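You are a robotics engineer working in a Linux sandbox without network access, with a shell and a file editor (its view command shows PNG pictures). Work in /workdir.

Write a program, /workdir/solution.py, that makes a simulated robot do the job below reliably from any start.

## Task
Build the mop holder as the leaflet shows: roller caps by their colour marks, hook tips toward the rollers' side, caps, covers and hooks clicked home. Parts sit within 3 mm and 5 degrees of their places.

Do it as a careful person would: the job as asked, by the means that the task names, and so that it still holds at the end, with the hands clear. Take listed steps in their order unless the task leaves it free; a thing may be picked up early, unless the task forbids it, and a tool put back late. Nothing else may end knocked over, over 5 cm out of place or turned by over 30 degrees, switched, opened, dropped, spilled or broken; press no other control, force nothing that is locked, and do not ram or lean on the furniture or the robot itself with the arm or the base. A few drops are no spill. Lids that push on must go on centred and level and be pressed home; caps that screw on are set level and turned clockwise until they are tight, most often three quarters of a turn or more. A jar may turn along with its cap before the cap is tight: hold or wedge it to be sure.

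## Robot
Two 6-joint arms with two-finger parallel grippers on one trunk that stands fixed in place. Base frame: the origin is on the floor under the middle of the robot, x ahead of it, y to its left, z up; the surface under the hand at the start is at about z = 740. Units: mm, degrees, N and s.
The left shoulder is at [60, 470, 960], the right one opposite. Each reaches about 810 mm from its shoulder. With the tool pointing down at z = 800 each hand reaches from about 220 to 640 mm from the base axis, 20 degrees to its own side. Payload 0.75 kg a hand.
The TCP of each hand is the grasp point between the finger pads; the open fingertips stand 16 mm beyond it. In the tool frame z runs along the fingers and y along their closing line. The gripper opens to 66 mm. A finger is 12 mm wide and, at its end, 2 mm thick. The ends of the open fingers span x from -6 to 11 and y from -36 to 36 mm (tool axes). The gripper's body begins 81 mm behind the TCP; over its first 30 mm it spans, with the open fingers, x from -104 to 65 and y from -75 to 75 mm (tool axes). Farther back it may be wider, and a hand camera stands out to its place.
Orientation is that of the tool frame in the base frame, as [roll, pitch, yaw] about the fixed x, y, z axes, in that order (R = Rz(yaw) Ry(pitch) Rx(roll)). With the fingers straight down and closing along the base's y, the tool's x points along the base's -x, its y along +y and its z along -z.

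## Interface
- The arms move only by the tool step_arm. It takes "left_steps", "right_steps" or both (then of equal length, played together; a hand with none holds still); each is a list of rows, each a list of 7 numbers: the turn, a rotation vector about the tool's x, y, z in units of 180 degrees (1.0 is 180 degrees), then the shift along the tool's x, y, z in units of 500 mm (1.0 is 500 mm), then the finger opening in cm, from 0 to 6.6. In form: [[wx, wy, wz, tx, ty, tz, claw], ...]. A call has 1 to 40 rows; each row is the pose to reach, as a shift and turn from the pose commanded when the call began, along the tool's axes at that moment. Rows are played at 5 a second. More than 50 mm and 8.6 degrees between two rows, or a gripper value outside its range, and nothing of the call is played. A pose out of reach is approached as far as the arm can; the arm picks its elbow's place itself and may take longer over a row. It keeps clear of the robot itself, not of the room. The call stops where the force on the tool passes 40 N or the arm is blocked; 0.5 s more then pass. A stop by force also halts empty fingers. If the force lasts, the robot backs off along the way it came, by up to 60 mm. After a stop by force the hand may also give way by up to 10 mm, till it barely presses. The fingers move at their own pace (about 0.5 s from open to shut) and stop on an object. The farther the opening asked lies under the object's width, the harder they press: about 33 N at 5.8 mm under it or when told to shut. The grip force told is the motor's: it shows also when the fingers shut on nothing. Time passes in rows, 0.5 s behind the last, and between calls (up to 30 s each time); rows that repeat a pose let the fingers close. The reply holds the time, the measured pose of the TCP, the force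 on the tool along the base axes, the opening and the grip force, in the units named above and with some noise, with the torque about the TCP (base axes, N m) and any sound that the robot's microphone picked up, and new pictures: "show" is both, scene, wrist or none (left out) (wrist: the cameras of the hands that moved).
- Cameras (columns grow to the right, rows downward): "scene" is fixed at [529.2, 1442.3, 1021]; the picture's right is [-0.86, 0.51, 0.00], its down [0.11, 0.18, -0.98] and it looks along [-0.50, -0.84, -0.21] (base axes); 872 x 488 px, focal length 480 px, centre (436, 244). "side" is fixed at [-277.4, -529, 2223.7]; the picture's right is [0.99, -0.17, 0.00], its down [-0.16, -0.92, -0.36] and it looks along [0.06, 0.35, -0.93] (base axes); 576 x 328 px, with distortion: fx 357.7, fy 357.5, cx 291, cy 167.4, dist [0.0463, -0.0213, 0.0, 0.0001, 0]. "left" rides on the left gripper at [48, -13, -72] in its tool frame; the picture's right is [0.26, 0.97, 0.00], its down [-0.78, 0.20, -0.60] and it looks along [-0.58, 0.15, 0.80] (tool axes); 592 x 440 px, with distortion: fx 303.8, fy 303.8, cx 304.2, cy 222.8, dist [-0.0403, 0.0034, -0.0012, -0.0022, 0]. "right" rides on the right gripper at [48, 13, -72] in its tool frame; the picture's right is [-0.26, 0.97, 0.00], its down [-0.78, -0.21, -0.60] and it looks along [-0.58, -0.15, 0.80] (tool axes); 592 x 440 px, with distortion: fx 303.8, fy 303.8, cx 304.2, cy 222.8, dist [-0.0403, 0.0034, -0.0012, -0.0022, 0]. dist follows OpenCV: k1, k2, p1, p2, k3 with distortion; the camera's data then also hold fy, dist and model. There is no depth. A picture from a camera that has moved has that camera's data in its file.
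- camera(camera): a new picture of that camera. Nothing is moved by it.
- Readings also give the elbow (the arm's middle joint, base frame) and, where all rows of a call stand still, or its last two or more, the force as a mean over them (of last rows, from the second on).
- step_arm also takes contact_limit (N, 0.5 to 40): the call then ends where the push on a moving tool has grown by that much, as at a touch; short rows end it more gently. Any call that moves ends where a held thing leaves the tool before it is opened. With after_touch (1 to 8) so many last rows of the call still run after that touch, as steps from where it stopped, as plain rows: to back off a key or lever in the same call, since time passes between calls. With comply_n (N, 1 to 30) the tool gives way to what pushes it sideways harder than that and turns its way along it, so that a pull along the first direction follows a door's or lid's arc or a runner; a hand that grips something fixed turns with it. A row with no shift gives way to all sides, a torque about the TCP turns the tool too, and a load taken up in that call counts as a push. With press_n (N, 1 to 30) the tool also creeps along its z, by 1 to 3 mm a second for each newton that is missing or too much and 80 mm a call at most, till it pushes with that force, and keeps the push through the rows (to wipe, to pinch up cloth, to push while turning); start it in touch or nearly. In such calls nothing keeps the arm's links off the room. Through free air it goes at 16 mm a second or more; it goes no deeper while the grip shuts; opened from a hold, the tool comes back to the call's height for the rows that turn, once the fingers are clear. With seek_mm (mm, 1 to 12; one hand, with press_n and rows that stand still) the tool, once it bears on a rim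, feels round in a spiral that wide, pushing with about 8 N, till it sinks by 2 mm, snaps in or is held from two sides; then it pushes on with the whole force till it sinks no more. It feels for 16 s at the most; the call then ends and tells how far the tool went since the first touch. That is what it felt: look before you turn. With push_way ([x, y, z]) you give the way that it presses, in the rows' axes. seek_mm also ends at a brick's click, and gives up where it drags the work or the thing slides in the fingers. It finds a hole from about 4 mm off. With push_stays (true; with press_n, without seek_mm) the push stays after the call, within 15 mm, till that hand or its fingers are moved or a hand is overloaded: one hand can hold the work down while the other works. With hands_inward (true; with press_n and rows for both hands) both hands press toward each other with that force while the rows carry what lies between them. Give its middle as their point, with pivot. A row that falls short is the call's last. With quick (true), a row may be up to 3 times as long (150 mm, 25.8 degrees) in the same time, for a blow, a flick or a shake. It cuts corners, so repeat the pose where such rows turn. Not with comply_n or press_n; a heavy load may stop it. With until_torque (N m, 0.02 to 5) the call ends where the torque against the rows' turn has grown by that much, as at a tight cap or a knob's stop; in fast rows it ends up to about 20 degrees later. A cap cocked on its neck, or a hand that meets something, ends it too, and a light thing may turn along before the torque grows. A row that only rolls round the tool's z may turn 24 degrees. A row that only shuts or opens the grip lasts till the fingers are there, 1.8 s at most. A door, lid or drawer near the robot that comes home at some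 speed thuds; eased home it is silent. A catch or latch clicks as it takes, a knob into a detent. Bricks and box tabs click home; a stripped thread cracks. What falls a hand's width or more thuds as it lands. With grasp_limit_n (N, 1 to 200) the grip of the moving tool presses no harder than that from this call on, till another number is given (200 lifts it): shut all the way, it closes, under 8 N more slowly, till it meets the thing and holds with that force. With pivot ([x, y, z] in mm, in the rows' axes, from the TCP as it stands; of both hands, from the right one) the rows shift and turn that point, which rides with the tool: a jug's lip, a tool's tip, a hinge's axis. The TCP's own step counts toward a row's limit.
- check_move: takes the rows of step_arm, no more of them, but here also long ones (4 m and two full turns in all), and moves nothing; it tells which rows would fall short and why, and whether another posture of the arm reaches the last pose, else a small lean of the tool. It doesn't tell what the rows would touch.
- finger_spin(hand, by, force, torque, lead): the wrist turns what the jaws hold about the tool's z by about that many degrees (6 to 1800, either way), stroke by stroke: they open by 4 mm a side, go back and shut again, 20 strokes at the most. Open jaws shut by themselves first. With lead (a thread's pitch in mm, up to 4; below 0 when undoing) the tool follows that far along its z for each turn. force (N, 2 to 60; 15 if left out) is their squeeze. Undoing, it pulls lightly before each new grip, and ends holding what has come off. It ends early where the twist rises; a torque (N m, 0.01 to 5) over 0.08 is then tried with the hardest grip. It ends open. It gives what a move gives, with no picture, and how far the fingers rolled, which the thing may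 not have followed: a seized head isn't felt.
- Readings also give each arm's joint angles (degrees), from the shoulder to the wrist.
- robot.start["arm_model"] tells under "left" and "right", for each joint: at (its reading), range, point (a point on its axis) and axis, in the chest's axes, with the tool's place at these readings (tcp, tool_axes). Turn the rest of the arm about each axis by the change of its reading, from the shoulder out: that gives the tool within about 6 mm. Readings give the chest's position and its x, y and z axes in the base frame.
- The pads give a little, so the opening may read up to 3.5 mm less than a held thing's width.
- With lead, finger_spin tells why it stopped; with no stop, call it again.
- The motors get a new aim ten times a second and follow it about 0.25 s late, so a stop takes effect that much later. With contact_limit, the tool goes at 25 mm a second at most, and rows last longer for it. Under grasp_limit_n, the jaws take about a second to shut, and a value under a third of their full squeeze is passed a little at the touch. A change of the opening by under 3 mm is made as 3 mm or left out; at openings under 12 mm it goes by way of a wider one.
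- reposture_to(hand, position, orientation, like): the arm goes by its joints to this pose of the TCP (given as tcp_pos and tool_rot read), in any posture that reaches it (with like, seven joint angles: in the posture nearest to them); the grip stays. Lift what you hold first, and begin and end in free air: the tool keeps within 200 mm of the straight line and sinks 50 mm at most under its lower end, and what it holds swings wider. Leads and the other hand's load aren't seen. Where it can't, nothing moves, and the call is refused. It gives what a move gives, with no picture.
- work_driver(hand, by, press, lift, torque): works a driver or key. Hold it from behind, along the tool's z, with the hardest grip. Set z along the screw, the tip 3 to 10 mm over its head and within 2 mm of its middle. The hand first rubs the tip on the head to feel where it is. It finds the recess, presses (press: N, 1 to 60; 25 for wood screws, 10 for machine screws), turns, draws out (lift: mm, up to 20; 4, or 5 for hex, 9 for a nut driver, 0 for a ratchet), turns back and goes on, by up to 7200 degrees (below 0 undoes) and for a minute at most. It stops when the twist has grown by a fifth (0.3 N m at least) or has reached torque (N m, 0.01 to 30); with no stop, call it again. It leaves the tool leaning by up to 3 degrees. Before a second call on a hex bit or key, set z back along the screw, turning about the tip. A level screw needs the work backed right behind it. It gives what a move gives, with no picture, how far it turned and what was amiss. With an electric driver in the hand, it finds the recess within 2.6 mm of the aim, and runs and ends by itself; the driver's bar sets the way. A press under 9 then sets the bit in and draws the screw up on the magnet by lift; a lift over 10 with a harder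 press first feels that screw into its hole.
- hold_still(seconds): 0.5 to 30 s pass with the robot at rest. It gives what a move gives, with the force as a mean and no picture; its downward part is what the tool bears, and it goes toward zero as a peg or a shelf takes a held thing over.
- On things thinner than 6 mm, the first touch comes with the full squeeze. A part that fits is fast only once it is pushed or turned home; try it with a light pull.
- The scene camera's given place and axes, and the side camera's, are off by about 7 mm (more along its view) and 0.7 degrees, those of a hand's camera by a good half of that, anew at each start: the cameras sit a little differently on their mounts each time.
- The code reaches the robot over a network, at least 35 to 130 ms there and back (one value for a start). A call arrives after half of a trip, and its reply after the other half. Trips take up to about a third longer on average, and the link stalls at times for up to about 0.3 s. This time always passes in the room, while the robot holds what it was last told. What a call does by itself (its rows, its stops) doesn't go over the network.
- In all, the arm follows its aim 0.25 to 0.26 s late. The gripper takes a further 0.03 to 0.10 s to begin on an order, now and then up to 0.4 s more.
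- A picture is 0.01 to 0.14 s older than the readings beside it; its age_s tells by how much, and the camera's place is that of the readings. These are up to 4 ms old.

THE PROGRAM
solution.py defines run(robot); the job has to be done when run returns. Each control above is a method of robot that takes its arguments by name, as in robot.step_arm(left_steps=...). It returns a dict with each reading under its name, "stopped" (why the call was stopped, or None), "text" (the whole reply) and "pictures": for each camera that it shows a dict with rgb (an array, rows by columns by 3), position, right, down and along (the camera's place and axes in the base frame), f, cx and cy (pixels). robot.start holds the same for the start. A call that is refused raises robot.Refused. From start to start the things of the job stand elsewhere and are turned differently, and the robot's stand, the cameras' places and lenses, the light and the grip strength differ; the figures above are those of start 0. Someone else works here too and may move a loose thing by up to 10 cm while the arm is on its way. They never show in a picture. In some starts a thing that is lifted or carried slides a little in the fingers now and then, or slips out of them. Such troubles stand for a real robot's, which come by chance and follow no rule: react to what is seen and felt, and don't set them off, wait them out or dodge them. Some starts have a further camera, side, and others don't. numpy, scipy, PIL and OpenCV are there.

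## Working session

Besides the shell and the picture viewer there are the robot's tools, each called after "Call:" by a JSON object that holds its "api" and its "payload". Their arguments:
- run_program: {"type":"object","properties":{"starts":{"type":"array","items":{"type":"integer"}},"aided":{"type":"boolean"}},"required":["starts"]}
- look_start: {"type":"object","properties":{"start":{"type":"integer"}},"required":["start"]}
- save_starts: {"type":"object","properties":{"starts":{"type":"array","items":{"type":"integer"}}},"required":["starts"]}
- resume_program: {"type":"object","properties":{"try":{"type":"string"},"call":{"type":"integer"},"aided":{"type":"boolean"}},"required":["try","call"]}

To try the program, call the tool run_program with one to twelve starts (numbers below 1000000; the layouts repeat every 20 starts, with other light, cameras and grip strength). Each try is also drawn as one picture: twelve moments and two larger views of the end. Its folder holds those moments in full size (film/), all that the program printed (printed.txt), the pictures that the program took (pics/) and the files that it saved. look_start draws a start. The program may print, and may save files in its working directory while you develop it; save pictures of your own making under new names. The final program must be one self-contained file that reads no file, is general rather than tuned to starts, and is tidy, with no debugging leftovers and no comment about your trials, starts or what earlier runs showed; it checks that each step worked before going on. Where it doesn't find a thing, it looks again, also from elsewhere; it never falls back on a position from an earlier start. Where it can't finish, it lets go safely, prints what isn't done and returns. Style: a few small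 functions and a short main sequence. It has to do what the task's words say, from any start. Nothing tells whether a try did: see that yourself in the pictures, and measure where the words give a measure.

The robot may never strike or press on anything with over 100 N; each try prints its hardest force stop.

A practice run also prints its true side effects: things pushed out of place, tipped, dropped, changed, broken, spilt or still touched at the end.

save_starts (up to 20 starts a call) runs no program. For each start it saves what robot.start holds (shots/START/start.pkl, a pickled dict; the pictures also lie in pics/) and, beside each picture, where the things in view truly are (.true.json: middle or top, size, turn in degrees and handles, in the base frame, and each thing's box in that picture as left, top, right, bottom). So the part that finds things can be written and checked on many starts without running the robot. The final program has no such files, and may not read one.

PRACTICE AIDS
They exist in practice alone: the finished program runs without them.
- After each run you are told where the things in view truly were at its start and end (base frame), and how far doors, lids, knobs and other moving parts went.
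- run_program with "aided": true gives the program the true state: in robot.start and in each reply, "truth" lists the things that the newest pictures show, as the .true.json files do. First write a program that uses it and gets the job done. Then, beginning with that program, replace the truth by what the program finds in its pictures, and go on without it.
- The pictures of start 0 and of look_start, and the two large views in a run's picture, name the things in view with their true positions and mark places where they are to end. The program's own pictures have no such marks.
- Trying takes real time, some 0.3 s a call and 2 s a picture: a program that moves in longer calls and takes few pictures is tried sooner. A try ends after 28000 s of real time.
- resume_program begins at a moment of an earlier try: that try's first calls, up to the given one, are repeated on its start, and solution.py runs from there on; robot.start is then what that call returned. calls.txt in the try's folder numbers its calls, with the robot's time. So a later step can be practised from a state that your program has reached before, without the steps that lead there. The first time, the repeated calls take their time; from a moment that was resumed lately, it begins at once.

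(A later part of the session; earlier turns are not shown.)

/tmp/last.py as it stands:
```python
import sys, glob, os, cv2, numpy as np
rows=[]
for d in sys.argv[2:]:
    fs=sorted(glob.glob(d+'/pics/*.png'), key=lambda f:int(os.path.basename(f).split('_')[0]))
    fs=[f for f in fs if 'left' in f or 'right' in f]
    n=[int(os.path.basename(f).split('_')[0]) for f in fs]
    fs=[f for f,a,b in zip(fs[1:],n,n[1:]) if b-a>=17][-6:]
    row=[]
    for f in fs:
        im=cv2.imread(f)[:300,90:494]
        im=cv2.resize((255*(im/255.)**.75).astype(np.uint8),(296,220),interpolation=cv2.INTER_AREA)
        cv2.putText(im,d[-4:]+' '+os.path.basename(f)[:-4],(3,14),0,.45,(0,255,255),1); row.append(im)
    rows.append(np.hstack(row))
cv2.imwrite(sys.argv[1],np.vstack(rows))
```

View /workdir/v/a.png

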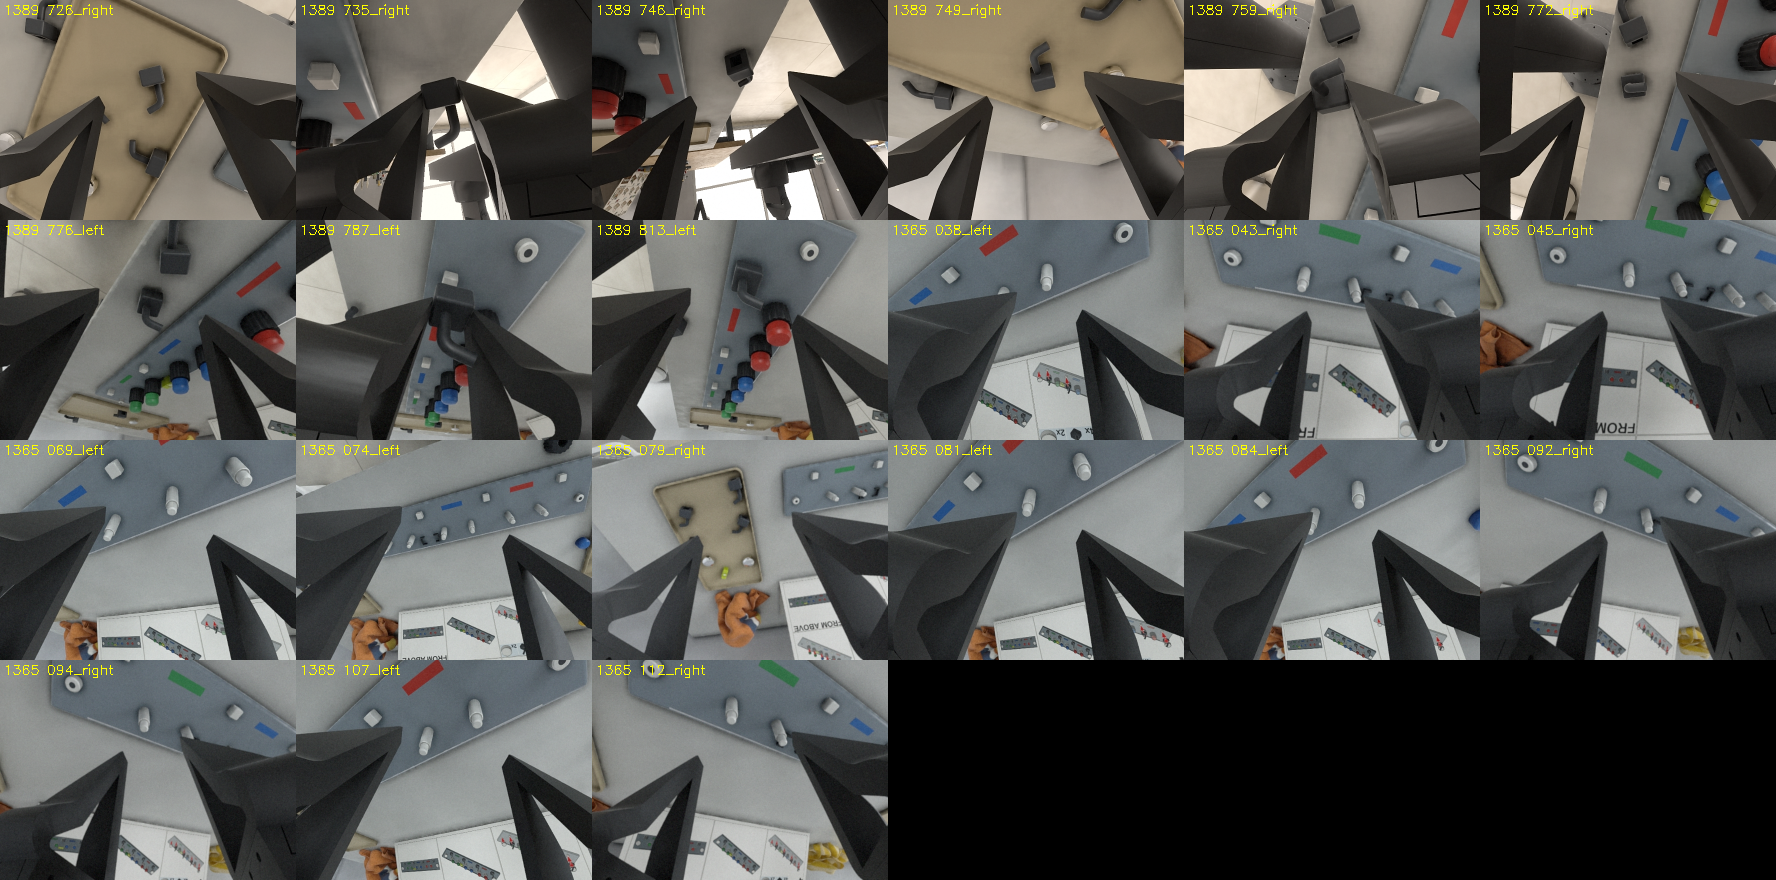

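View /workdir/v/b.png

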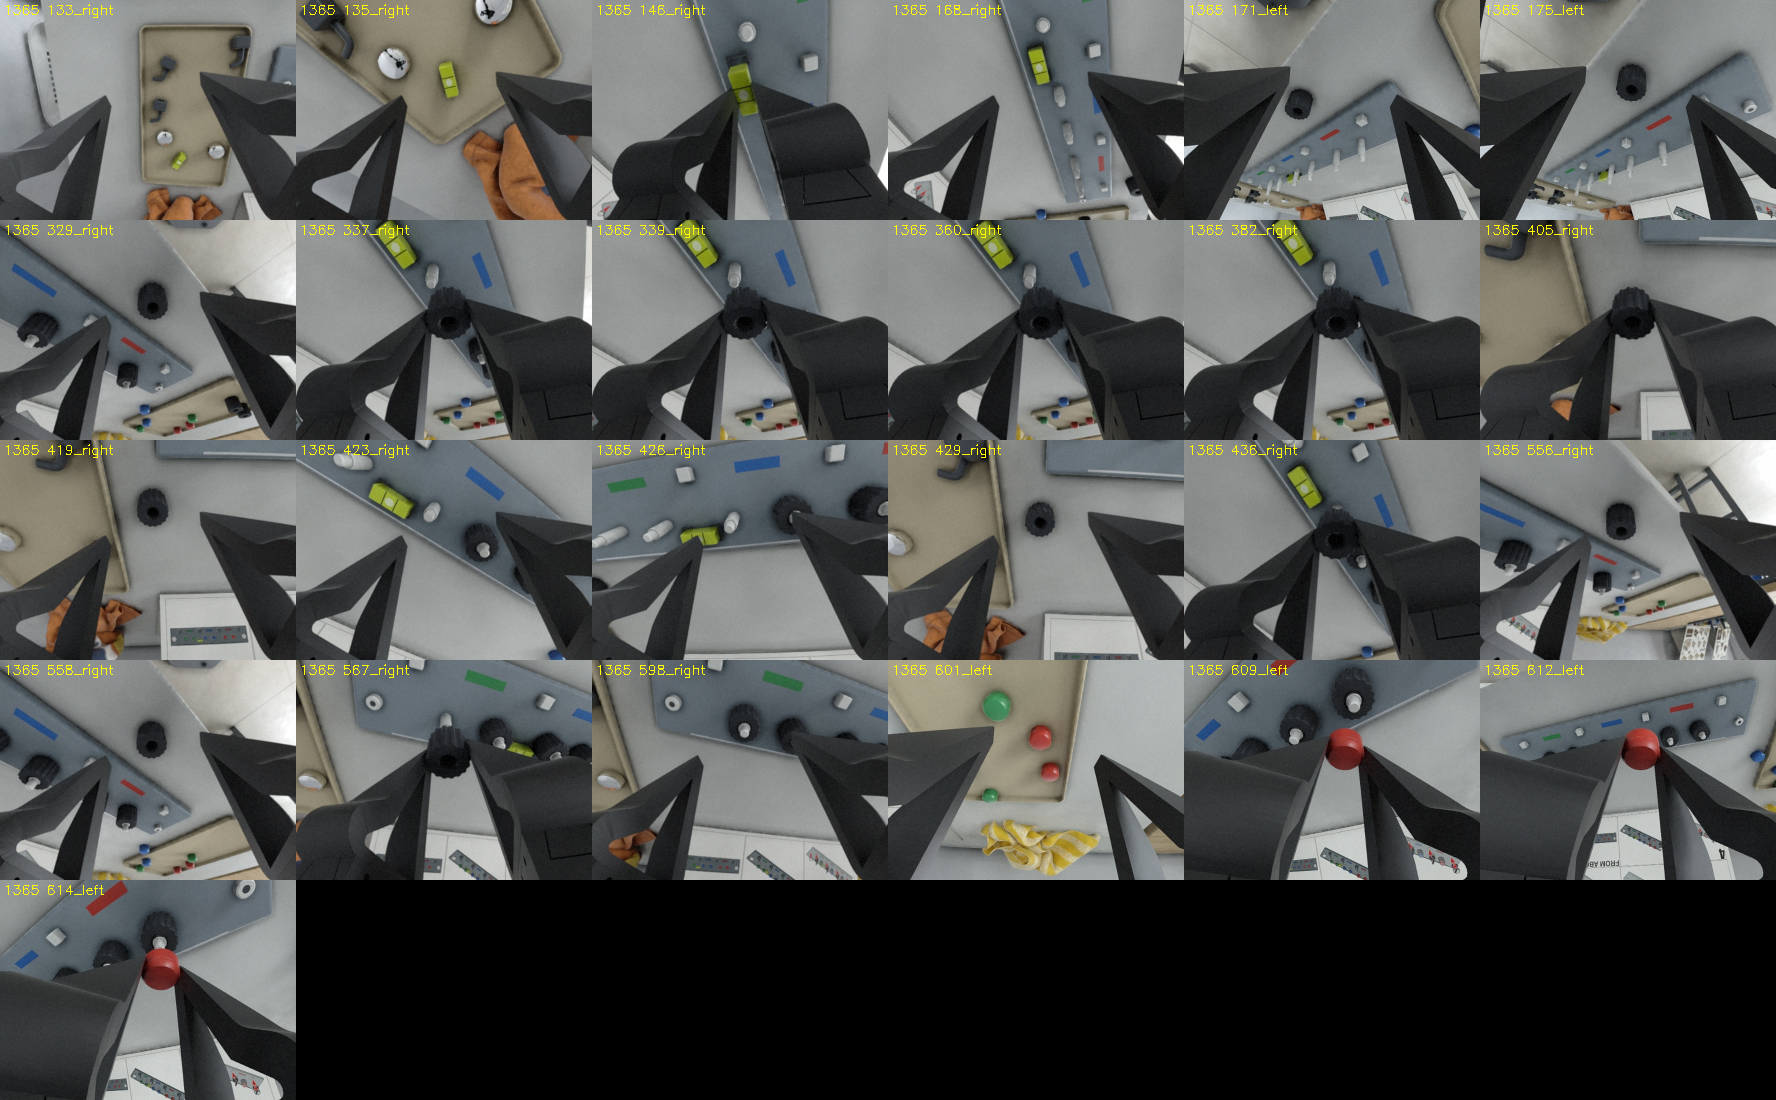

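Call:
{"api": "run_program", "payload": {"starts": [1601,1624,1646,1667,1688,1715,1736,1759,1769,1791,1805,1834]}}

```text
start 1601: the program ran to its end; ended at 1019 s after 849 calls; force stops 0; side effects: none; picture: runs/039_start1601/film.png
truly, at the start (base frame, mm): mop holder plate middle [548.0, 15.0, 763.0], turned -100.0 degrees; rubber roller middle [319.0, 407.0, 756.0], turned 63.0 degrees; rubber roller middle [340.0, 350.0, 756.0], turned 97.0 degrees; rubber roller middle [346.0, 301.0, 756.0], turned 97.0 degrees; rubber roller middle [422.0, 408.0, 756.0], turned 103.0 degrees; rubber roller middle [400.0, 358.0, 756.0], turned 97.0 degrees; rubber roller middle [406.0, 308.0, 756.0], turned 97.0 degrees; spirit level middle [535.0, -268.0, 751.0], turned -19.0 degrees; red roller cap middle [533.0, 424.0, 752.0], turned 97.0 degrees; red roller cap middle [473.0, 417.0, 752.0], turned 97.0 degrees; blue roller cap middle [511.0, 330.0, 752.0], turned -149.0 degrees; blue roller cap middle [466.0, 306.0, 752.0], turned 162.0 degrees; green roller cap middle [566.0, 383.0, 752.0], turned -136.0 degrees; green roller cap middle [481.0, 381.0, 752.0], turned -160.0 degrees; cloth hook middle [330.0, -292.0, 766.0], turned -82.0 degrees; cloth hook middle [333.0, -372.0, 766.0], turned -98.0 degrees
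truly, at the end (base frame, mm): mop holder plate middle [377.0, 14.0, 763.0], turned -91.0 degrees; rubber roller middle [387.0, -126.0, 764.0], turned 109.0 degrees; rubber roller middle [390.0, 104.0, 764.0], turned 67.0 degrees; rubber roller middle [388.0, -76.0, 764.0], turned -66.0 degrees; rubber roller middle [389.0, -11.0, 764.0], turned -16.0 degrees; rubber roller middle [391.0, 154.0, 764.0], turned 61.0 degrees; rubber roller middle [389.0, 38.0, 764.0], turned 67.0 degrees; spirit level middle [400.0, -44.0, 759.0], turned 89.0 degrees; red roller cap middle [391.0, 154.0, 784.0], turned 53.0 degrees; red roller cap middle [391.0, 104.0, 784.0], turned 52.0 degrees; blue roller cap middle [390.0, 39.0, 784.0], turned -179.0 degrees; blue roller cap middle [389.0, -11.0, 784.0], turned 117.0 degrees; green roller cap middle [388.0, -76.0, 784.0], turned 120.0 degrees; green roller cap middle [387.0, -126.0, 784.0], turned 124.0 degrees; cloth hook middle [353.0, 187.0, 774.0], turned -90.0 degrees; cloth hook middle [351.0, 72.0, 774.0], turned -91.0 degrees

start 1624: the program ran to its end; ended at 1286 s after 1044 calls; force stops 1, the hardest at 40 N; side effects: none; picture: runs/039_start1624/film.png
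truly, at the start (base frame, mm): mop holder plate middle [553.0, -15.0, 763.0], turned 89.0 degrees; rubber roller middle [362.0, 371.0, 756.0], turned 172.0 degrees; rubber roller middle [380.0, 322.0, 756.0], turned 95.0 degrees; rubber roller middle [385.0, 272.0, 756.0], turned 95.0 degrees; rubber roller middle [436.0, 377.0, 756.0], turned 95.0 degrees; rubber roller middle [452.0, 328.0, 756.0], turned 57.0 degrees; rubber roller middle [445.0, 278.0, 756.0], turned 95.0 degrees; spirit level middle [376.0, -481.0, 747.0], turned -19.0 degrees; red roller cap middle [575.0, 390.0, 752.0], turned 95.0 degrees; red roller cap middle [515.0, 384.0, 752.0], turned 95.0 degrees; blue roller cap middle [626.0, 325.0, 752.0], turned -54.0 degrees; blue roller cap middle [524.0, 285.0, 752.0], turned 95.0 degrees; green roller cap middle [580.0, 340.0, 752.0], turned 95.0 degrees; green roller cap middle [542.0, 334.0, 752.0], turned 162.0 degrees; cloth hook middle [396.0, -335.0, 766.0], turned -84.0 degrees; cloth hook middle [396.0, -415.0, 766.0], turned -100.0 degrees
truly, at the end (base frame, mm): mop holder plate middle [428.0, -19.0, 763.0], turned 91.0 degrees; rubber roller middle [414.0, 121.0, 764.0], turned 142.0 degrees; rubber roller middle [415.0, 72.0, 764.0], turned 35.0 degrees; rubber roller middle [415.0, 7.0, 764.0], turned 20.0 degrees; rubber roller middle [416.0, -44.0, 764.0], turned -41.0 degrees; rubber roller middle [417.0, -109.0, 764.0], turned 1.0 degrees; rubber roller middle [417.0, -159.0, 764.0], turned 37.0 degrees; spirit level middle [403.0, 38.0, 759.0], turned -89.0 degrees; red roller cap middle [417.0, -159.0, 784.0], turned 7.0 degrees; red roller cap middle [417.0, -109.0, 784.0], turned 36.0 degrees; blue roller cap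 middle [416.0, -44.0, 784.0], turned -114.0 degrees; blue roller cap middle [415.0, 6.0, 784.0], turned 66.0 degrees; green roller cap middle [414.0, 121.0, 784.0], turned 66.0 degrees; green roller cap middle [415.0, 71.0, 784.0], turned 133.0 degrees; cloth hook middle [456.0, -191.0, 774.0], turned 90.0 degrees; cloth hook middle [455.0, -76.0, 774.0], turned 90.0 degrees

start 1646: the program ran to its end; ended at 1155 s after 905 calls; force stops 0; side effects: none; picture: runs/039_start1646/film.png
truly, at the start (base frame, mm): mop holder plate middle [441.0, 31.0, 763.0], turned 91.0 degrees; rubber roller middle [307.0, 440.0, 756.0], turned 84.0 degrees; rubber roller middle [302.0, 390.0, 756.0], turned 84.0 degrees; rubber roller middle [297.0, 340.0, 756.0], turned 84.0 degrees; rubber roller middle [367.0, 434.0, 756.0], turned 84.0 degrees; rubber roller middle [362.0, 384.0, 756.0], turned 84.0 degrees; rubber roller middle [357.0, 334.0, 756.0], turned 84.0 degrees; spirit level middle [482.0, -291.0, 751.0], turned 18.0 degrees; red roller cap middle [463.0, 428.0, 752.0], turned -18.0 degrees; red roller cap middle [411.0, 422.0, 752.0], turned -91.0 degrees; blue roller cap middle [496.0, 321.0, 752.0], turned 84.0 degrees; blue roller cap middle [437.0, 327.0, 752.0], turned 84.0 degrees; green roller cap middle [543.0, 372.0, 752.0], turned -76.0 degrees; green roller cap middle [441.0, 376.0, 752.0], turned 84.0 degrees; cloth hook middle [310.0, -261.0, 755.0], turned 178.0 degrees; cloth hook middle [304.0, -342.0, 755.0], turned 167.0 degrees
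truly, at the end (base frame, mm): mop holder plate middle [375.0, 34.0, 763.0], turned 88.0 degrees; rubber roller middle [366.0, 125.0, 764.0], turned 22.0 degrees; rubber roller middle [363.0, 60.0, 764.0], turned 40.0 degrees; rubber roller middle [367.0, 174.0, 764.0], turned 65.0 degrees; rubber roller middle [362.0, 9.0, 764.0], turned 97.0 degrees; rubber roller middle [359.0, -56.0, 764.0], turned 142.0 degrees; rubber roller middle [358.0, -106.0, 764.0], turned 157.0 degrees; spirit level middle [353.0, 92.0, 759.0], turned 88.0 degrees; red roller cap middle [358.0, -105.0, 784.0], turned 24.0 degrees; red roller cap middle [360.0, -55.0, 784.0], turned -63.0 degrees; blue roller cap middle [362.0, 10.0, 784.0], turned 37.0 degrees; blue roller cap middle [364.0, 60.0, 784.0], turned 51.0 degrees; green roller cap middle [366.0, 125.0, 784.0], turned -109.0 degrees; green roller cap middle [368.0, 175.0, 784.0], turned 53.0 degrees; cloth hook middle [408.0, 206.0, 774.0], turned 88.0 degrees; cloth hook middle [404.0, 91.0, 774.0], turned 88.0 degrees

start 1667: the program ran to its end; ended at 1279 s after 961 calls; force stops 0; side effects: none; picture: runs/039_start1667/film.png
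truly, at the start (base frame, mm): mop holder plate middle [573.0, 14.0, 763.0], turned -105.0 degrees; rubber roller middle [375.0, 429.0, 756.0], turned 90.0 degrees; rubber roller middle [375.0, 379.0, 756.0], turned 90.0 degrees; rubber roller middle [366.0, 276.0, 752.0], turned 57.0 degrees; rubber roller middle [435.0, 429.0, 756.0], turned 90.0 degrees; rubber roller middle [435.0, 379.0, 756.0], turned 90.0 degrees; rubber roller middle [441.0, 337.0, 756.0], turned 176.0 degrees; spirit level middle [600.0, -275.0, 751.0], turned 15.0 degrees; red roller cap middle [568.0, 450.0, 752.0], turned 179.0 degrees; red roller cap middle [515.0, 429.0, 752.0], turned 90.0 degrees; blue roller cap middle [610.0, 329.0, 752.0], turned 118.0 degrees; blue roller cap middle [499.0, 339.0, 752.0], turned -100.0 degrees; green roller cap middle [617.0, 385.0, 752.0], turned 97.0 degrees; green roller cap middle [515.0, 379.0, 752.0], turned 90.0 degrees; cloth hook middle [415.0, -321.0, 755.0], turned 141.0 degrees; cloth hook middle [378.0, -392.0, 755.0], turned -174.0 degrees
truly, at the end (base frame, mm): mop holder plate middle [410.0, 35.0, 763.0], turned -87.0 degrees; rubber roller middle [427.0, -54.0, 764.0], turned 33.0 degrees; rubber roller middle [415.0, 175.0, 764.0], turned 63.0 degrees; rubber roller middle [429.0, -104.0, 764.0], turned 59.0 degrees; rubber roller middle [423.0, 11.0, 764.0], turned -12.0 degrees; rubber roller middle [417.0, 126.0, 764.0], turned 66.0 degrees; rubber roller middle [421.0, 61.0, 764.0], turned 149.0 degrees; spirit level middle [437.0, -21.0, 759.0], turned 93.0 degrees; red roller cap middle [417.0, 126.0, 784.0], turned 46.0 degrees; red roller cap middle [414.0, 176.0, 784.0], turned 47.0 degrees; blue roller cap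 middle [420.0, 61.0, 784.0], turned 92.0 degrees; blue roller cap middle [423.0, 11.0, 784.0], turned -172.0 degrees; green roller cap middle [429.0, -104.0, 784.0], turned 9.0 degrees; green roller cap middle [426.0, -54.0, 784.0], turned 6.0 degrees; cloth hook middle [374.0, 206.0, 774.0], turned -87.0 degrees; cloth hook middle [392.0, -139.0, 774.0], turned -88.0 degrees

start 1688: the program ran to its end; ended at 1197 s after 933 calls; force stops 0; side effects: none; picture: runs/039_start1688/film.png
truly, at the start (base frame, mm): mop holder plate middle [458.0, 36.0, 763.0], turned -118.0 degrees; rubber roller middle [312.0, 436.0, 756.0], turned -16.0 degrees; rubber roller middle [324.0, 384.0, 756.0], turned 89.0 degrees; rubber roller middle [350.0, 319.0, 756.0], turned -116.0 degrees; rubber roller middle [384.0, 434.0, 756.0], turned 89.0 degrees; rubber roller middle [420.0, 384.0, 756.0], turned 173.0 degrees; rubber roller middle [404.0, 330.0, 756.0], turned -40.0 degrees; spirit level middle [462.0, -433.0, 747.0], turned 148.0 degrees; red roller cap middle [565.0, 424.0, 752.0], turned 1.0 degrees; red roller cap middle [464.0, 433.0, 752.0], turned 89.0 degrees; blue roller cap middle [523.0, 332.0, 752.0], turned 89.0 degrees; blue roller cap middle [484.0, 311.0, 752.0], turned -93.0 degrees; green roller cap middle [524.0, 382.0, 752.0], turned 89.0 degrees; green roller cap middle [464.0, 383.0, 752.0], turned 89.0 degrees; cloth hook middle [348.0, -257.0, 755.0], turned 11.0 degrees; cloth hook middle [345.0, -400.0, 755.0], turned 35.0 degrees
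truly, at the end (base frame, mm): mop holder plate middle [377.0, 27.0, 763.0], turned -88.0 degrees; rubber roller middle [392.0, -63.0, 764.0], turned -13.0 degrees; rubber roller middle [394.0, -113.0, 764.0], turned 31.0 degrees; rubber roller middle [390.0, 2.0, 764.0], turned -69.0 degrees; rubber roller middle [385.0, 167.0, 764.0], turned 47.0 degrees; rubber roller middle [389.0, 52.0, 764.0], turned 144.0 degrees; rubber roller middle [386.0, 117.0, 764.0], turned -74.0 degrees; spirit level middle [403.0, -29.0, 761.0], turned 92.0 degrees; red roller cap middle [385.0, 167.0, 784.0], turned -43.0 degrees; red roller cap middle [386.0, 117.0, 784.0], turned 46.0 degrees; blue roller cap middle [388.0, 52.0, 784.0], turned 61.0 degrees; blue roller cap middle [390.0, 2.0, 784.0], turned -60.0 degrees; green roller cap middle [394.0, -113.0, 784.0], turned 16.0 degrees; green roller cap middle [392.0, -63.0, 784.0], turned -59.0 degrees; cloth hook middle [352.0, -31.0, 774.0], turned -89.0 degrees; cloth hook middle [356.0, -146.0, 774.0], turned -89.0 degrees

start 1715: the program ran to its end; ended at 1297 s after 1027 calls; force stops 0; side effects: none; picture: runs/039_start1715/film.png
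truly, at the start (base frame, mm): mop holder plate middle [484.0, -84.0, 763.0], turned -76.0 degrees; rubber roller middle [340.0, 325.0, 756.0], turned 90.0 degrees; rubber roller middle [318.0, 284.0, 756.0], turned 93.0 degrees; rubber roller middle [328.0, 229.0, 756.0], turned 147.0 degrees; rubber roller middle [400.0, 325.0, 756.0], turned 90.0 degrees; rubber roller middle [400.0, 275.0, 756.0], turned 90.0 degrees; rubber roller middle [400.0, 225.0, 756.0], turned 90.0 degrees; spirit level middle [544.0, -439.0, 751.0], turned -139.0 degrees; red roller cap middle [573.0, 340.0, 752.0], turned -41.0 degrees; red roller cap middle [446.0, 334.0, 752.0], turned 67.0 degrees; blue roller cap middle [511.0, 174.0, 748.0], turned 179.0 degrees; blue roller cap middle [450.0, 204.0, 752.0], turned -6.0 degrees; green roller cap middle [566.0, 248.0, 752.0], turned -77.0 degrees; green roller cap middle [480.0, 275.0, 752.0], turned 90.0 degrees; cloth hook middle [356.0, -403.0, 755.0], turned -110.0 degrees; cloth hook middle [347.0, -482.0, 755.0], turned -173.0 degrees
truly, at the end (base frame, mm): mop holder plate middle [380.0, -66.0, 763.0], turned -90.0 degrees; rubber roller middle [391.0, -156.0, 764.0], turned -31.0 degrees; rubber roller middle [391.0, -206.0, 764.0], turned 14.0 degrees; rubber roller middle [393.0, 73.0, 764.0], turned 133.0 degrees; rubber roller middle [392.0, -91.0, 764.0], turned 164.0 degrees; rubber roller middle [392.0, -41.0, 764.0], turned 120.0 degrees; rubber roller middle [392.0, 23.0, 764.0], turned 75.0 degrees; spirit level middle [403.0, -124.0, 759.0], turned -90.0 degrees; red roller cap middle [392.0, 24.0, 784.0], turned 167.0 degrees; red roller cap middle [393.0, 74.0, 784.0], turned 97.0 degrees; blue roller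 cap middle [392.0, -91.0, 784.0], turned -162.0 degrees; blue roller cap middle [392.0, -41.0, 784.0], turned 23.0 degrees; green roller cap middle [391.0, -206.0, 784.0], turned -122.0 degrees; green roller cap middle [391.0, -156.0, 784.0], turned 43.0 degrees; cloth hook middle [353.0, -8.0, 774.0], turned -91.0 degrees; cloth hook middle [352.0, -238.0, 774.0], turned -91.0 degrees

start 1736: the program ran to its end; ended at 1250 s after 998 calls; force stops 0; side effects: none; picture: runs/039_start1736/film.png
truly, at the start (base frame, mm): mop holder plate middle [541.0, -78.0, 763.0], turned -105.0 degrees; rubber roller middle [346.0, 306.0, 756.0], turned 92.0 degrees; rubber roller middle [348.0, 256.0, 756.0], turned 92.0 degrees; rubber roller middle [350.0, 206.0, 756.0], turned 92.0 degrees; rubber roller middle [406.0, 309.0, 756.0], turned 92.0 degrees; rubber roller middle [408.0, 259.0, 756.0], turned 92.0 degrees; rubber roller middle [436.0, 217.0, 756.0], turned 96.0 degrees; spirit level middle [451.0, -475.0, 751.0], turned 7.0 degrees; red roller cap middle [546.0, 314.0, 752.0], turned 92.0 degrees; red roller cap middle [477.0, 304.0, 752.0], turned -11.0 degrees; blue roller cap middle [590.0, 234.0, 752.0], turned 163.0 degrees; blue roller cap middle [490.0, 212.0, 752.0], turned 92.0 degrees; green roller cap middle [535.0, 278.0, 752.0], turned 97.0 degrees; green roller cap middle [488.0, 262.0, 752.0], turned 92.0 degrees; cloth hook middle [361.0, -361.0, 755.0], turned -12.0 degrees; cloth hook middle [388.0, -471.0, 755.0], turned 65.0 degrees
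truly, at the end (base frame, mm): mop holder plate middle [384.0, -76.0, 763.0], turned -90.0 degrees; rubber roller middle [397.0, -216.0, 764.0], turned 32.0 degrees; rubber roller middle [397.0, -166.0, 764.0], turned 56.0 degrees; rubber roller middle [397.0, -51.0, 764.0], turned -27.0 degrees; rubber roller middle [396.0, -101.0, 764.0], turned 93.0 degrees; rubber roller middle [396.0, 64.0, 764.0], turned 77.0 degrees; rubber roller middle [396.0, 14.0, 764.0], turned 70.0 degrees; spirit level middle [409.0, -134.0, 759.0], turned 90.0 degrees; red roller cap middle [396.0, 64.0, 784.0], turned 63.0 degrees; red roller cap middle [396.0, 14.0, 784.0], turned -11.0 degrees; blue roller cap middle [396.0, -51.0, 784.0], turned 119.0 degrees; blue roller cap middle [396.0, -101.0, 784.0], turned 20.0 degrees; green roller cap middle [397.0, -216.0, 784.0], turned 23.0 degrees; green roller cap middle [397.0, -166.0, 784.0], turned 50.0 degrees; cloth hook middle [358.0, -249.0, 774.0], turned -91.0 degrees; cloth hook middle [357.0, 96.0, 774.0], turned -90.0 degrees

start 1759: the program ran to its end; ended at 1217 s after 986 calls; force stops 0; side effects: none; picture: runs/039_start1759/film.png
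truly, at the start (base frame, mm): mop holder plate middle [507.0, -28.0, 763.0], turned -87.0 degrees; rubber roller middle [290.0, 375.0, 756.0], turned 90.0 degrees; rubber roller middle [290.0, 325.0, 756.0], turned 90.0 degrees; rubber roller middle [290.0, 275.0, 756.0], turned 90.0 degrees; rubber roller middle [350.0, 375.0, 756.0], turned 90.0 degrees; rubber roller middle [350.0, 325.0, 756.0], turned 90.0 degrees; rubber roller middle [327.0, 224.0, 752.0], turned -85.0 degrees; spirit level middle [345.0, -444.0, 751.0], turned 159.0 degrees; red roller cap middle [514.0, 365.0, 752.0], turned -136.0 degrees; red roller cap middle [440.0, 396.0, 752.0], turned -25.0 degrees; blue roller cap middle [521.0, 259.0, 752.0], turned 93.0 degrees; blue roller cap middle [430.0, 275.0, 752.0], turned 90.0 degrees; green roller cap middle [531.0, 312.0, 752.0], turned -157.0 degrees; green roller cap middle [403.0, 331.0, 752.0], turned 21.0 degrees; cloth hook middle [286.0, -303.0, 755.0], turned 19.0 degrees; cloth hook middle [296.0, -415.0, 766.0], turned -100.0 degrees
truly, at the end (base frame, mm): mop holder plate middle [367.0, -20.0, 763.0], turned -90.0 degrees; rubber roller middle [378.0, -160.0, 764.0], turned 76.0 degrees; rubber roller middle [378.0, -110.0, 764.0], turned -75.0 degrees; rubber roller middle [379.0, 70.0, 764.0], turned 75.0 degrees; rubber roller middle [378.0, -45.0, 764.0], turned 166.0 degrees; rubber roller middle [379.0, 120.0, 764.0], turned 75.0 degrees; rubber roller middle [379.0, 5.0, 764.0], turned -40.0 degrees; spirit level middle [391.0, -78.0, 759.0], turned -90.0 degrees; red roller cap middle [379.0, 120.0, 784.0], turned -165.0 degrees; red roller cap middle [379.0, 70.0, 784.0], turned 4.0 degrees; blue roller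 cap middle [378.0, -45.0, 784.0], turned 93.0 degrees; blue roller cap middle [379.0, 5.0, 784.0], turned 60.0 degrees; green roller cap middle [378.0, -110.0, 784.0], turned 142.0 degrees; green roller cap middle [378.0, -160.0, 784.0], turned -38.0 degrees; cloth hook middle [339.0, -77.0, 774.0], turned -91.0 degrees; cloth hook middle [341.0, 153.0, 774.0], turned -91.0 degrees

start 1769: the program ran to its end; ended at 1278 s after 1013 calls; force stops 0; side effects: none; picture: runs/039_start1769/film.png
truly, at the start (base frame, mm): mop holder plate middle [533.0, -82.0, 763.0], turned -97.0 degrees; rubber roller middle [326.0, 337.0, 756.0], turned 91.0 degrees; rubber roller middle [326.0, 287.0, 756.0], turned 91.0 degrees; rubber roller middle [327.0, 237.0, 756.0], turned 91.0 degrees; rubber roller middle [394.0, 330.0, 756.0], turned -169.0 degrees; rubber roller middle [388.0, 269.0, 756.0], turned -18.0 degrees; rubber roller middle [361.0, 174.0, 752.0], turned -14.0 degrees; spirit level middle [529.0, -464.0, 751.0], turned 63.0 degrees; red roller cap middle [526.0, 339.0, 752.0], turned 91.0 degrees; red roller cap middle [466.0, 338.0, 752.0], turned 91.0 degrees; blue roller cap middle [569.0, 255.0, 752.0], turned 135.0 degrees; blue roller cap middle [494.0, 185.0, 748.0], turned 54.0 degrees; green roller cap middle [526.0, 289.0, 752.0], turned 91.0 degrees; green roller cap middle [466.0, 288.0, 752.0], turned 91.0 degrees; cloth hook middle [369.0, -389.0, 755.0], turned 39.0 degrees; cloth hook middle [352.0, -535.0, 751.0], turned -168.0 degrees
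truly, at the end (base frame, mm): mop holder plate middle [380.0, -58.0, 763.0], turned -89.0 degrees; rubber roller middle [396.0, -198.0, 764.0], turned 17.0 degrees; rubber roller middle [394.0, -148.0, 764.0], turned 46.0 degrees; rubber roller middle [393.0, -83.0, 764.0], turned -58.0 degrees; rubber roller middle [389.0, 82.0, 764.0], turned 163.0 degrees; rubber roller middle [390.0, 32.0, 764.0], turned -32.0 degrees; rubber roller middle [392.0, -33.0, 764.0], turned 18.0 degrees; spirit level middle [406.0, -115.0, 759.0], turned 91.0 degrees; red roller cap middle [389.0, 82.0, 784.0], turned 61.0 degrees; red roller cap middle [390.0, 32.0, 784.0], turned 65.0 degrees; blue roller cap middle [392.0, -33.0, 784.0], turned 91.0 degrees; blue roller cap middle [393.0, -83.0, 784.0], turned 72.0 degrees; green roller cap middle [395.0, -198.0, 784.0], turned 17.0 degrees; green roller cap middle [394.0, -148.0, 784.0], turned 32.0 degrees; cloth hook middle [349.0, 114.0, 774.0], turned -89.0 degrees; cloth hook middle [357.0, -231.0, 774.0], turned -90.0 degrees

start 1791: the program ran to its end; ended at 1181 s after 899 calls; force stops 0; side effects: none; picture: runs/039_start1791/film.png
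truly, at the start (base frame, mm): mop holder plate middle [435.0, -35.0, 763.0], turned -84.0 degrees; rubber roller middle [302.0, 397.0, 756.0], turned -26.0 degrees; rubber roller middle [313.0, 335.0, 756.0], turned 92.0 degrees; rubber roller middle [344.0, 273.0, 756.0], turned 117.0 degrees; rubber roller middle [404.0, 388.0, 756.0], turned -24.0 degrees; rubber roller middle [373.0, 337.0, 756.0], turned 92.0 degrees; rubber roller middle [405.0, 284.0, 756.0], turned -175.0 degrees; spirit level middle [384.0, -309.0, 751.0], turned -20.0 degrees; red roller cap middle [512.0, 391.0, 752.0], turned 92.0 degrees; red roller cap middle [452.0, 389.0, 752.0], turned 92.0 degrees; blue roller cap middle [497.0, 243.0, 748.0], turned -38.0 degrees; blue roller cap middle [455.0, 289.0, 752.0], turned 92.0 degrees; green roller cap middle [513.0, 341.0, 752.0], turned 92.0 degrees; green roller cap middle [453.0, 339.0, 752.0], turned 92.0 degrees; cloth hook middle [296.0, -335.0, 766.0], turned -84.0 degrees; cloth hook middle [296.0, -415.0, 766.0], turned -100.0 degrees
truly, at the end (base frame, mm): mop holder plate middle [367.0, -9.0, 763.0], turned -91.0 degrees; rubber roller middle [377.0, -99.0, 764.0], turned 19.0 degrees; rubber roller middle [376.0, -149.0, 764.0], turned 92.0 degrees; rubber roller middle [380.0, 16.0, 764.0], turned 161.0 degrees; rubber roller middle [379.0, -34.0, 764.0], turned 19.0 degrees; rubber roller middle [383.0, 131.0, 764.0], turned 76.0 degrees; rubber roller middle [381.0, 81.0, 764.0], turned 153.0 degrees; spirit level middle [390.0, -66.0, 759.0], turned 89.0 degrees; red roller cap middle [382.0, 81.0, 784.0], turned 46.0 degrees; red roller cap middle [383.0, 131.0, 784.0], turned 61.0 degrees; blue roller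 cap middle [379.0, -34.0, 784.0], turned 170.0 degrees; blue roller cap middle [380.0, 16.0, 784.0], turned 60.0 degrees; green roller cap middle [377.0, -99.0, 784.0], turned 107.0 degrees; green roller cap middle [376.0, -149.0, 784.0], turned 1.0 degrees; cloth hook middle [342.0, 50.0, 774.0], turned -91.0 degrees; cloth hook middle [345.0, 165.0, 774.0], turned -92.0 degrees

start 1805: the program ran to its end; ended at 1552 s after 1188 calls; force stops 0; side effects: none; picture: runs/039_start1805/film.png
truly, at the start (base frame, mm): mop holder plate middle [500.0, -80.0, 763.0], turned -89.0 degrees; rubber roller middle [340.0, 325.0, 756.0], turned 90.0 degrees; rubber roller middle [340.0, 275.0, 756.0], turned 90.0 degrees; rubber roller middle [296.0, 103.0, 752.0], turned 53.0 degrees; rubber roller middle [400.0, 325.0, 756.0], turned 90.0 degrees; rubber roller middle [400.0, 275.0, 756.0], turned 90.0 degrees; rubber roller middle [400.0, 225.0, 756.0], turned 90.0 degrees; spirit level middle [541.0, -456.0, 751.0], turned -28.0 degrees; red roller cap middle [530.0, 336.0, 752.0], turned 68.0 degrees; red roller cap middle [480.0, 325.0, 752.0], turned 90.0 degrees; blue roller cap middle [540.0, 225.0, 752.0], turned 90.0 degrees; blue roller cap middle [492.0, 173.0, 748.0], turned -108.0 degrees; green roller cap middle [586.0, 246.0, 752.0], turned -21.0 degrees; green roller cap middle [448.0, 288.0, 752.0], turned 11.0 degrees; cloth hook middle [341.0, -378.0, 755.0], turned 1.0 degrees; cloth hook middle [371.0, -491.0, 755.0], turned -28.0 degrees
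truly, at the end (base frame, mm): mop holder plate middle [381.0, -83.0, 763.0], turned -91.0 degrees; rubber roller middle [392.0, -173.0, 764.0], turned 45.0 degrees; rubber roller middle [390.0, -224.0, 764.0], turned 71.0 degrees; rubber roller middle [394.0, 57.0, 764.0], turned 67.0 degrees; rubber roller middle [392.0, -109.0, 764.0], turned 60.0 degrees; rubber roller middle [393.0, -59.0, 764.0], turned 0.0 degrees; rubber roller middle [394.0, 7.0, 764.0], turned 60.0 degrees; spirit level middle [404.0, -141.0, 759.0], turned 89.0 degrees; red roller cap middle [394.0, 7.0, 784.0], turned 83.0 degrees; red roller cap middle [395.0, 57.0, 784.0], turned 60.0 degrees; blue roller cap middle [393.0, -58.0, 784.0], turned 61.0 degrees; blue roller cap middle [392.0, -108.0, 784.0], turned -123.0 degrees; green roller cap middle [391.0, -223.0, 784.0], turned -139.0 degrees; green roller cap middle [391.0, -173.0, 784.0], turned -62.0 degrees; cloth hook middle [353.0, -140.0, 774.0], turned -92.0 degrees; cloth hook middle [356.0, 90.0, 774.0], turned -90.0 degrees

start 1834: the program ran to its end; ended at 1272 s after 971 calls; force stops 0; side effects: none; picture: runs/039_start1834/film.png
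truly, at the start (base frame, mm): mop holder plate middle [505.0, -24.0, 763.0], turned 51.0 degrees; rubber roller middle [388.0, 390.0, 756.0], turned 90.0 degrees; rubber roller middle [387.0, 340.0, 756.0], turned 90.0 degrees; rubber roller middle [387.0, 290.0, 756.0], turned 90.0 degrees; rubber roller middle [448.0, 390.0, 756.0], turned 90.0 degrees; rubber roller middle [447.0, 340.0, 756.0], turned 90.0 degrees; rubber roller middle [427.0, 225.0, 752.0], turned -39.0 degrees; spirit level middle [595.0, -348.0, 751.0], turned 22.0 degrees; red roller cap middle [600.0, 404.0, 752.0], turned -60.0 degrees; red roller cap middle [530.0, 409.0, 752.0], turned 57.0 degrees; blue roller cap middle [605.0, 269.0, 752.0], turned 68.0 degrees; blue roller cap middle [513.0, 293.0, 752.0], turned -143.0 degrees; green roller cap middle [587.0, 338.0, 752.0], turned 90.0 degrees; green roller cap middle [527.0, 339.0, 752.0], turned 90.0 degrees; cloth hook middle [416.0, -357.0, 755.0], turned -55.0 degrees; cloth hook middle [398.0, -413.0, 755.0], turned 144.0 degrees
truly, at the end (base frame, mm): mop holder plate middle [422.0, -23.0, 763.0], turned 91.0 degrees; rubber roller middle [408.0, 116.0, 764.0], turned 61.0 degrees; rubber roller middle [408.0, 66.0, 764.0], turned 32.0 degrees; rubber roller middle [410.0, 1.0, 764.0], turned -14.0 degrees; rubber roller middle [410.0, -48.0, 764.0], turned -13.0 degrees; rubber roller middle [412.0, -114.0, 764.0], turned 32.0 degrees; rubber roller middle [413.0, -163.0, 764.0], turned -83.0 degrees; spirit level middle [398.0, 34.0, 759.0], turned 91.0 degrees; red roller cap middle [413.0, -163.0, 784.0], turned -42.0 degrees; red roller cap middle [412.0, -113.0, 784.0], turned -107.0 degrees; blue roller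 cap middle [410.0, 2.0, 784.0], turned 85.0 degrees; blue roller cap middle [411.0, -48.0, 784.0], turned 129.0 degrees; green roller cap middle [407.0, 117.0, 784.0], turned 61.0 degrees; green roller cap middle [408.0, 67.0, 784.0], turned 61.0 degrees; cloth hook middle [448.0, 35.0, 774.0], turned 91.0 degrees; cloth hook middle [450.0, -80.0, 774.0], turned 91.0 degrees
```

```bash
cd /workdir && cmp solution.py bak/solution_final_038.py && echo same-file; for d in runs/039_*; do echo "$d printed=$(wc -c < $d/printed.txt) $(grep reposture $d/calls.txt | tail -n +3 | tr '\n' ';')"; done
for d in runs/039_start{1688,1624,1805}; do echo $d; ls $d/pics/*.png | xargs -n1 basename | grep -E "left|right" | sort -n | sed 's/_left.png/L/;s/_right.png/R/' | tr '\n' ' '; echo; done
set -- runs/039_*; python3 /tmp/last.py v/a.png ${@:1:6}; python3 /tmp/last.py v/b.png ${@:7:6}
```

```text
same-file
runs/039_start1601 printed=0 
runs/039_start1624 printed=0 68 80.5 s reposture_to;
runs/039_start1646 printed=0 
runs/039_start1667 printed=0 
runs/039_start1688 printed=0 
runs/039_start1715 printed=0 
runs/039_start1736 printed=0 
runs/039_start1759 printed=0 
runs/039_start1769 printed=0 
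runs/039_start1791 printed=0 
runs/039_start1805 printed=0 
runs/039_start1834 printed=0 
runs/039_start1688
000L 000R 003R 005R 008R 010R 013R 014L 018L 020L 023L 025L 029L 031R 035L 041R 065L 070R 074L 076L 079L 081L 084R 086R 089R 091R 094R 104R 118R 122L 131L 158L 160L 167L 196L 199L 210L 235L 237L 246L 272L 275L 278L 288L 312L 316L 324L 337L 341R 351R 375R 378L 388L 412L 414L 425L 450L 452L 461L 478L 481L 491L 518L 520L 528L 549L 551L 562L 574L 578R 587R 604R 606R 616R 626R 630L 639L 662L 666R 669R 678R 690R 694L 703L 728L 731R 740R 750R 753R 760R 785R 787R 807R 809R 816R 826R 829R 839R 853R 857R 863R 882R 885L 889R 898R 901R 909R 922R 926L 933L 962L 966R 974R 992R 
runs/039_start1624
000L 000R 003R 005R 008R 010R 013R 014L 019L 021L 023L 026L 029L 032R 034L 039R 042R 066L 070R 074L 083R 086R 099L 104R 107L 112R 125L 130R 134L 136L 138L 141L 143R 145R 148R 150R 152R 162R 173R 177L 188L 207L 210L 220L 234L 239R 249R 281R 284L 295L 309L 313R 322R 352R 356L 365L 390L 393L 404L 431L 433L 443L 472L 474L 480L 510L 512L 523L 536L 540R 552R 575R 578L 587L 600L 605R 613R 640R 643L 652L 674L 676L 687L 710L 712L 735L 737L 747L 767L 769L 777L 804L 807R 814R 834R 836R 844R 866R 868R 876R 887R 892L 901L 925L 930R 937R 948R 950R 960R 970R 975L 985L 1002L 1005R 1017R 1043R 1045R 1055R 1066R 1070L 1082L 1104L 
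runs/039_start1805
000L 000R 003R 007R 009R 012R 014R 015L 020L 023L 025L 028L 031L 035R 038L 046R 048R 075L 080L 084R 087L 089L 097R 100R 115L 119R 123L 125L 128L 130L 133R 135R 137R 140R 142R 152R 176R 180L 190L 192L 222L 224L 233L 259L 261L 269L 291L 293L 302L 316L 320R 322R 335R 355R 380R 396R 411R 414R 417R 420R 427R 447R 450L 461L 473L 478R 481R 488R 513R 516L 524L 536L 540R 549R 577R 580L 588L 590L 616L 619L 629L 651L 654L 665L 692L 695R 697R 713R 716L 725L 739L 743R 752R 779R 782L 793L 807L 811R 823R 848R 851L 861L 875L 879R 888R 911R 913R 920R 931R 935L 937L 945L 947L 971L 974R 982R 993R 996R 1003R 1005R 1031R 1033R 1043R 1056R 1059R 1068R 1091R 1093R 1104R 1115R 1119R 1128R 1155R 1157R 1164R 1174R 1178L 1180L 1192L 1195L 1197L 1217L 1221R 1229R 1231R 1252R 
```

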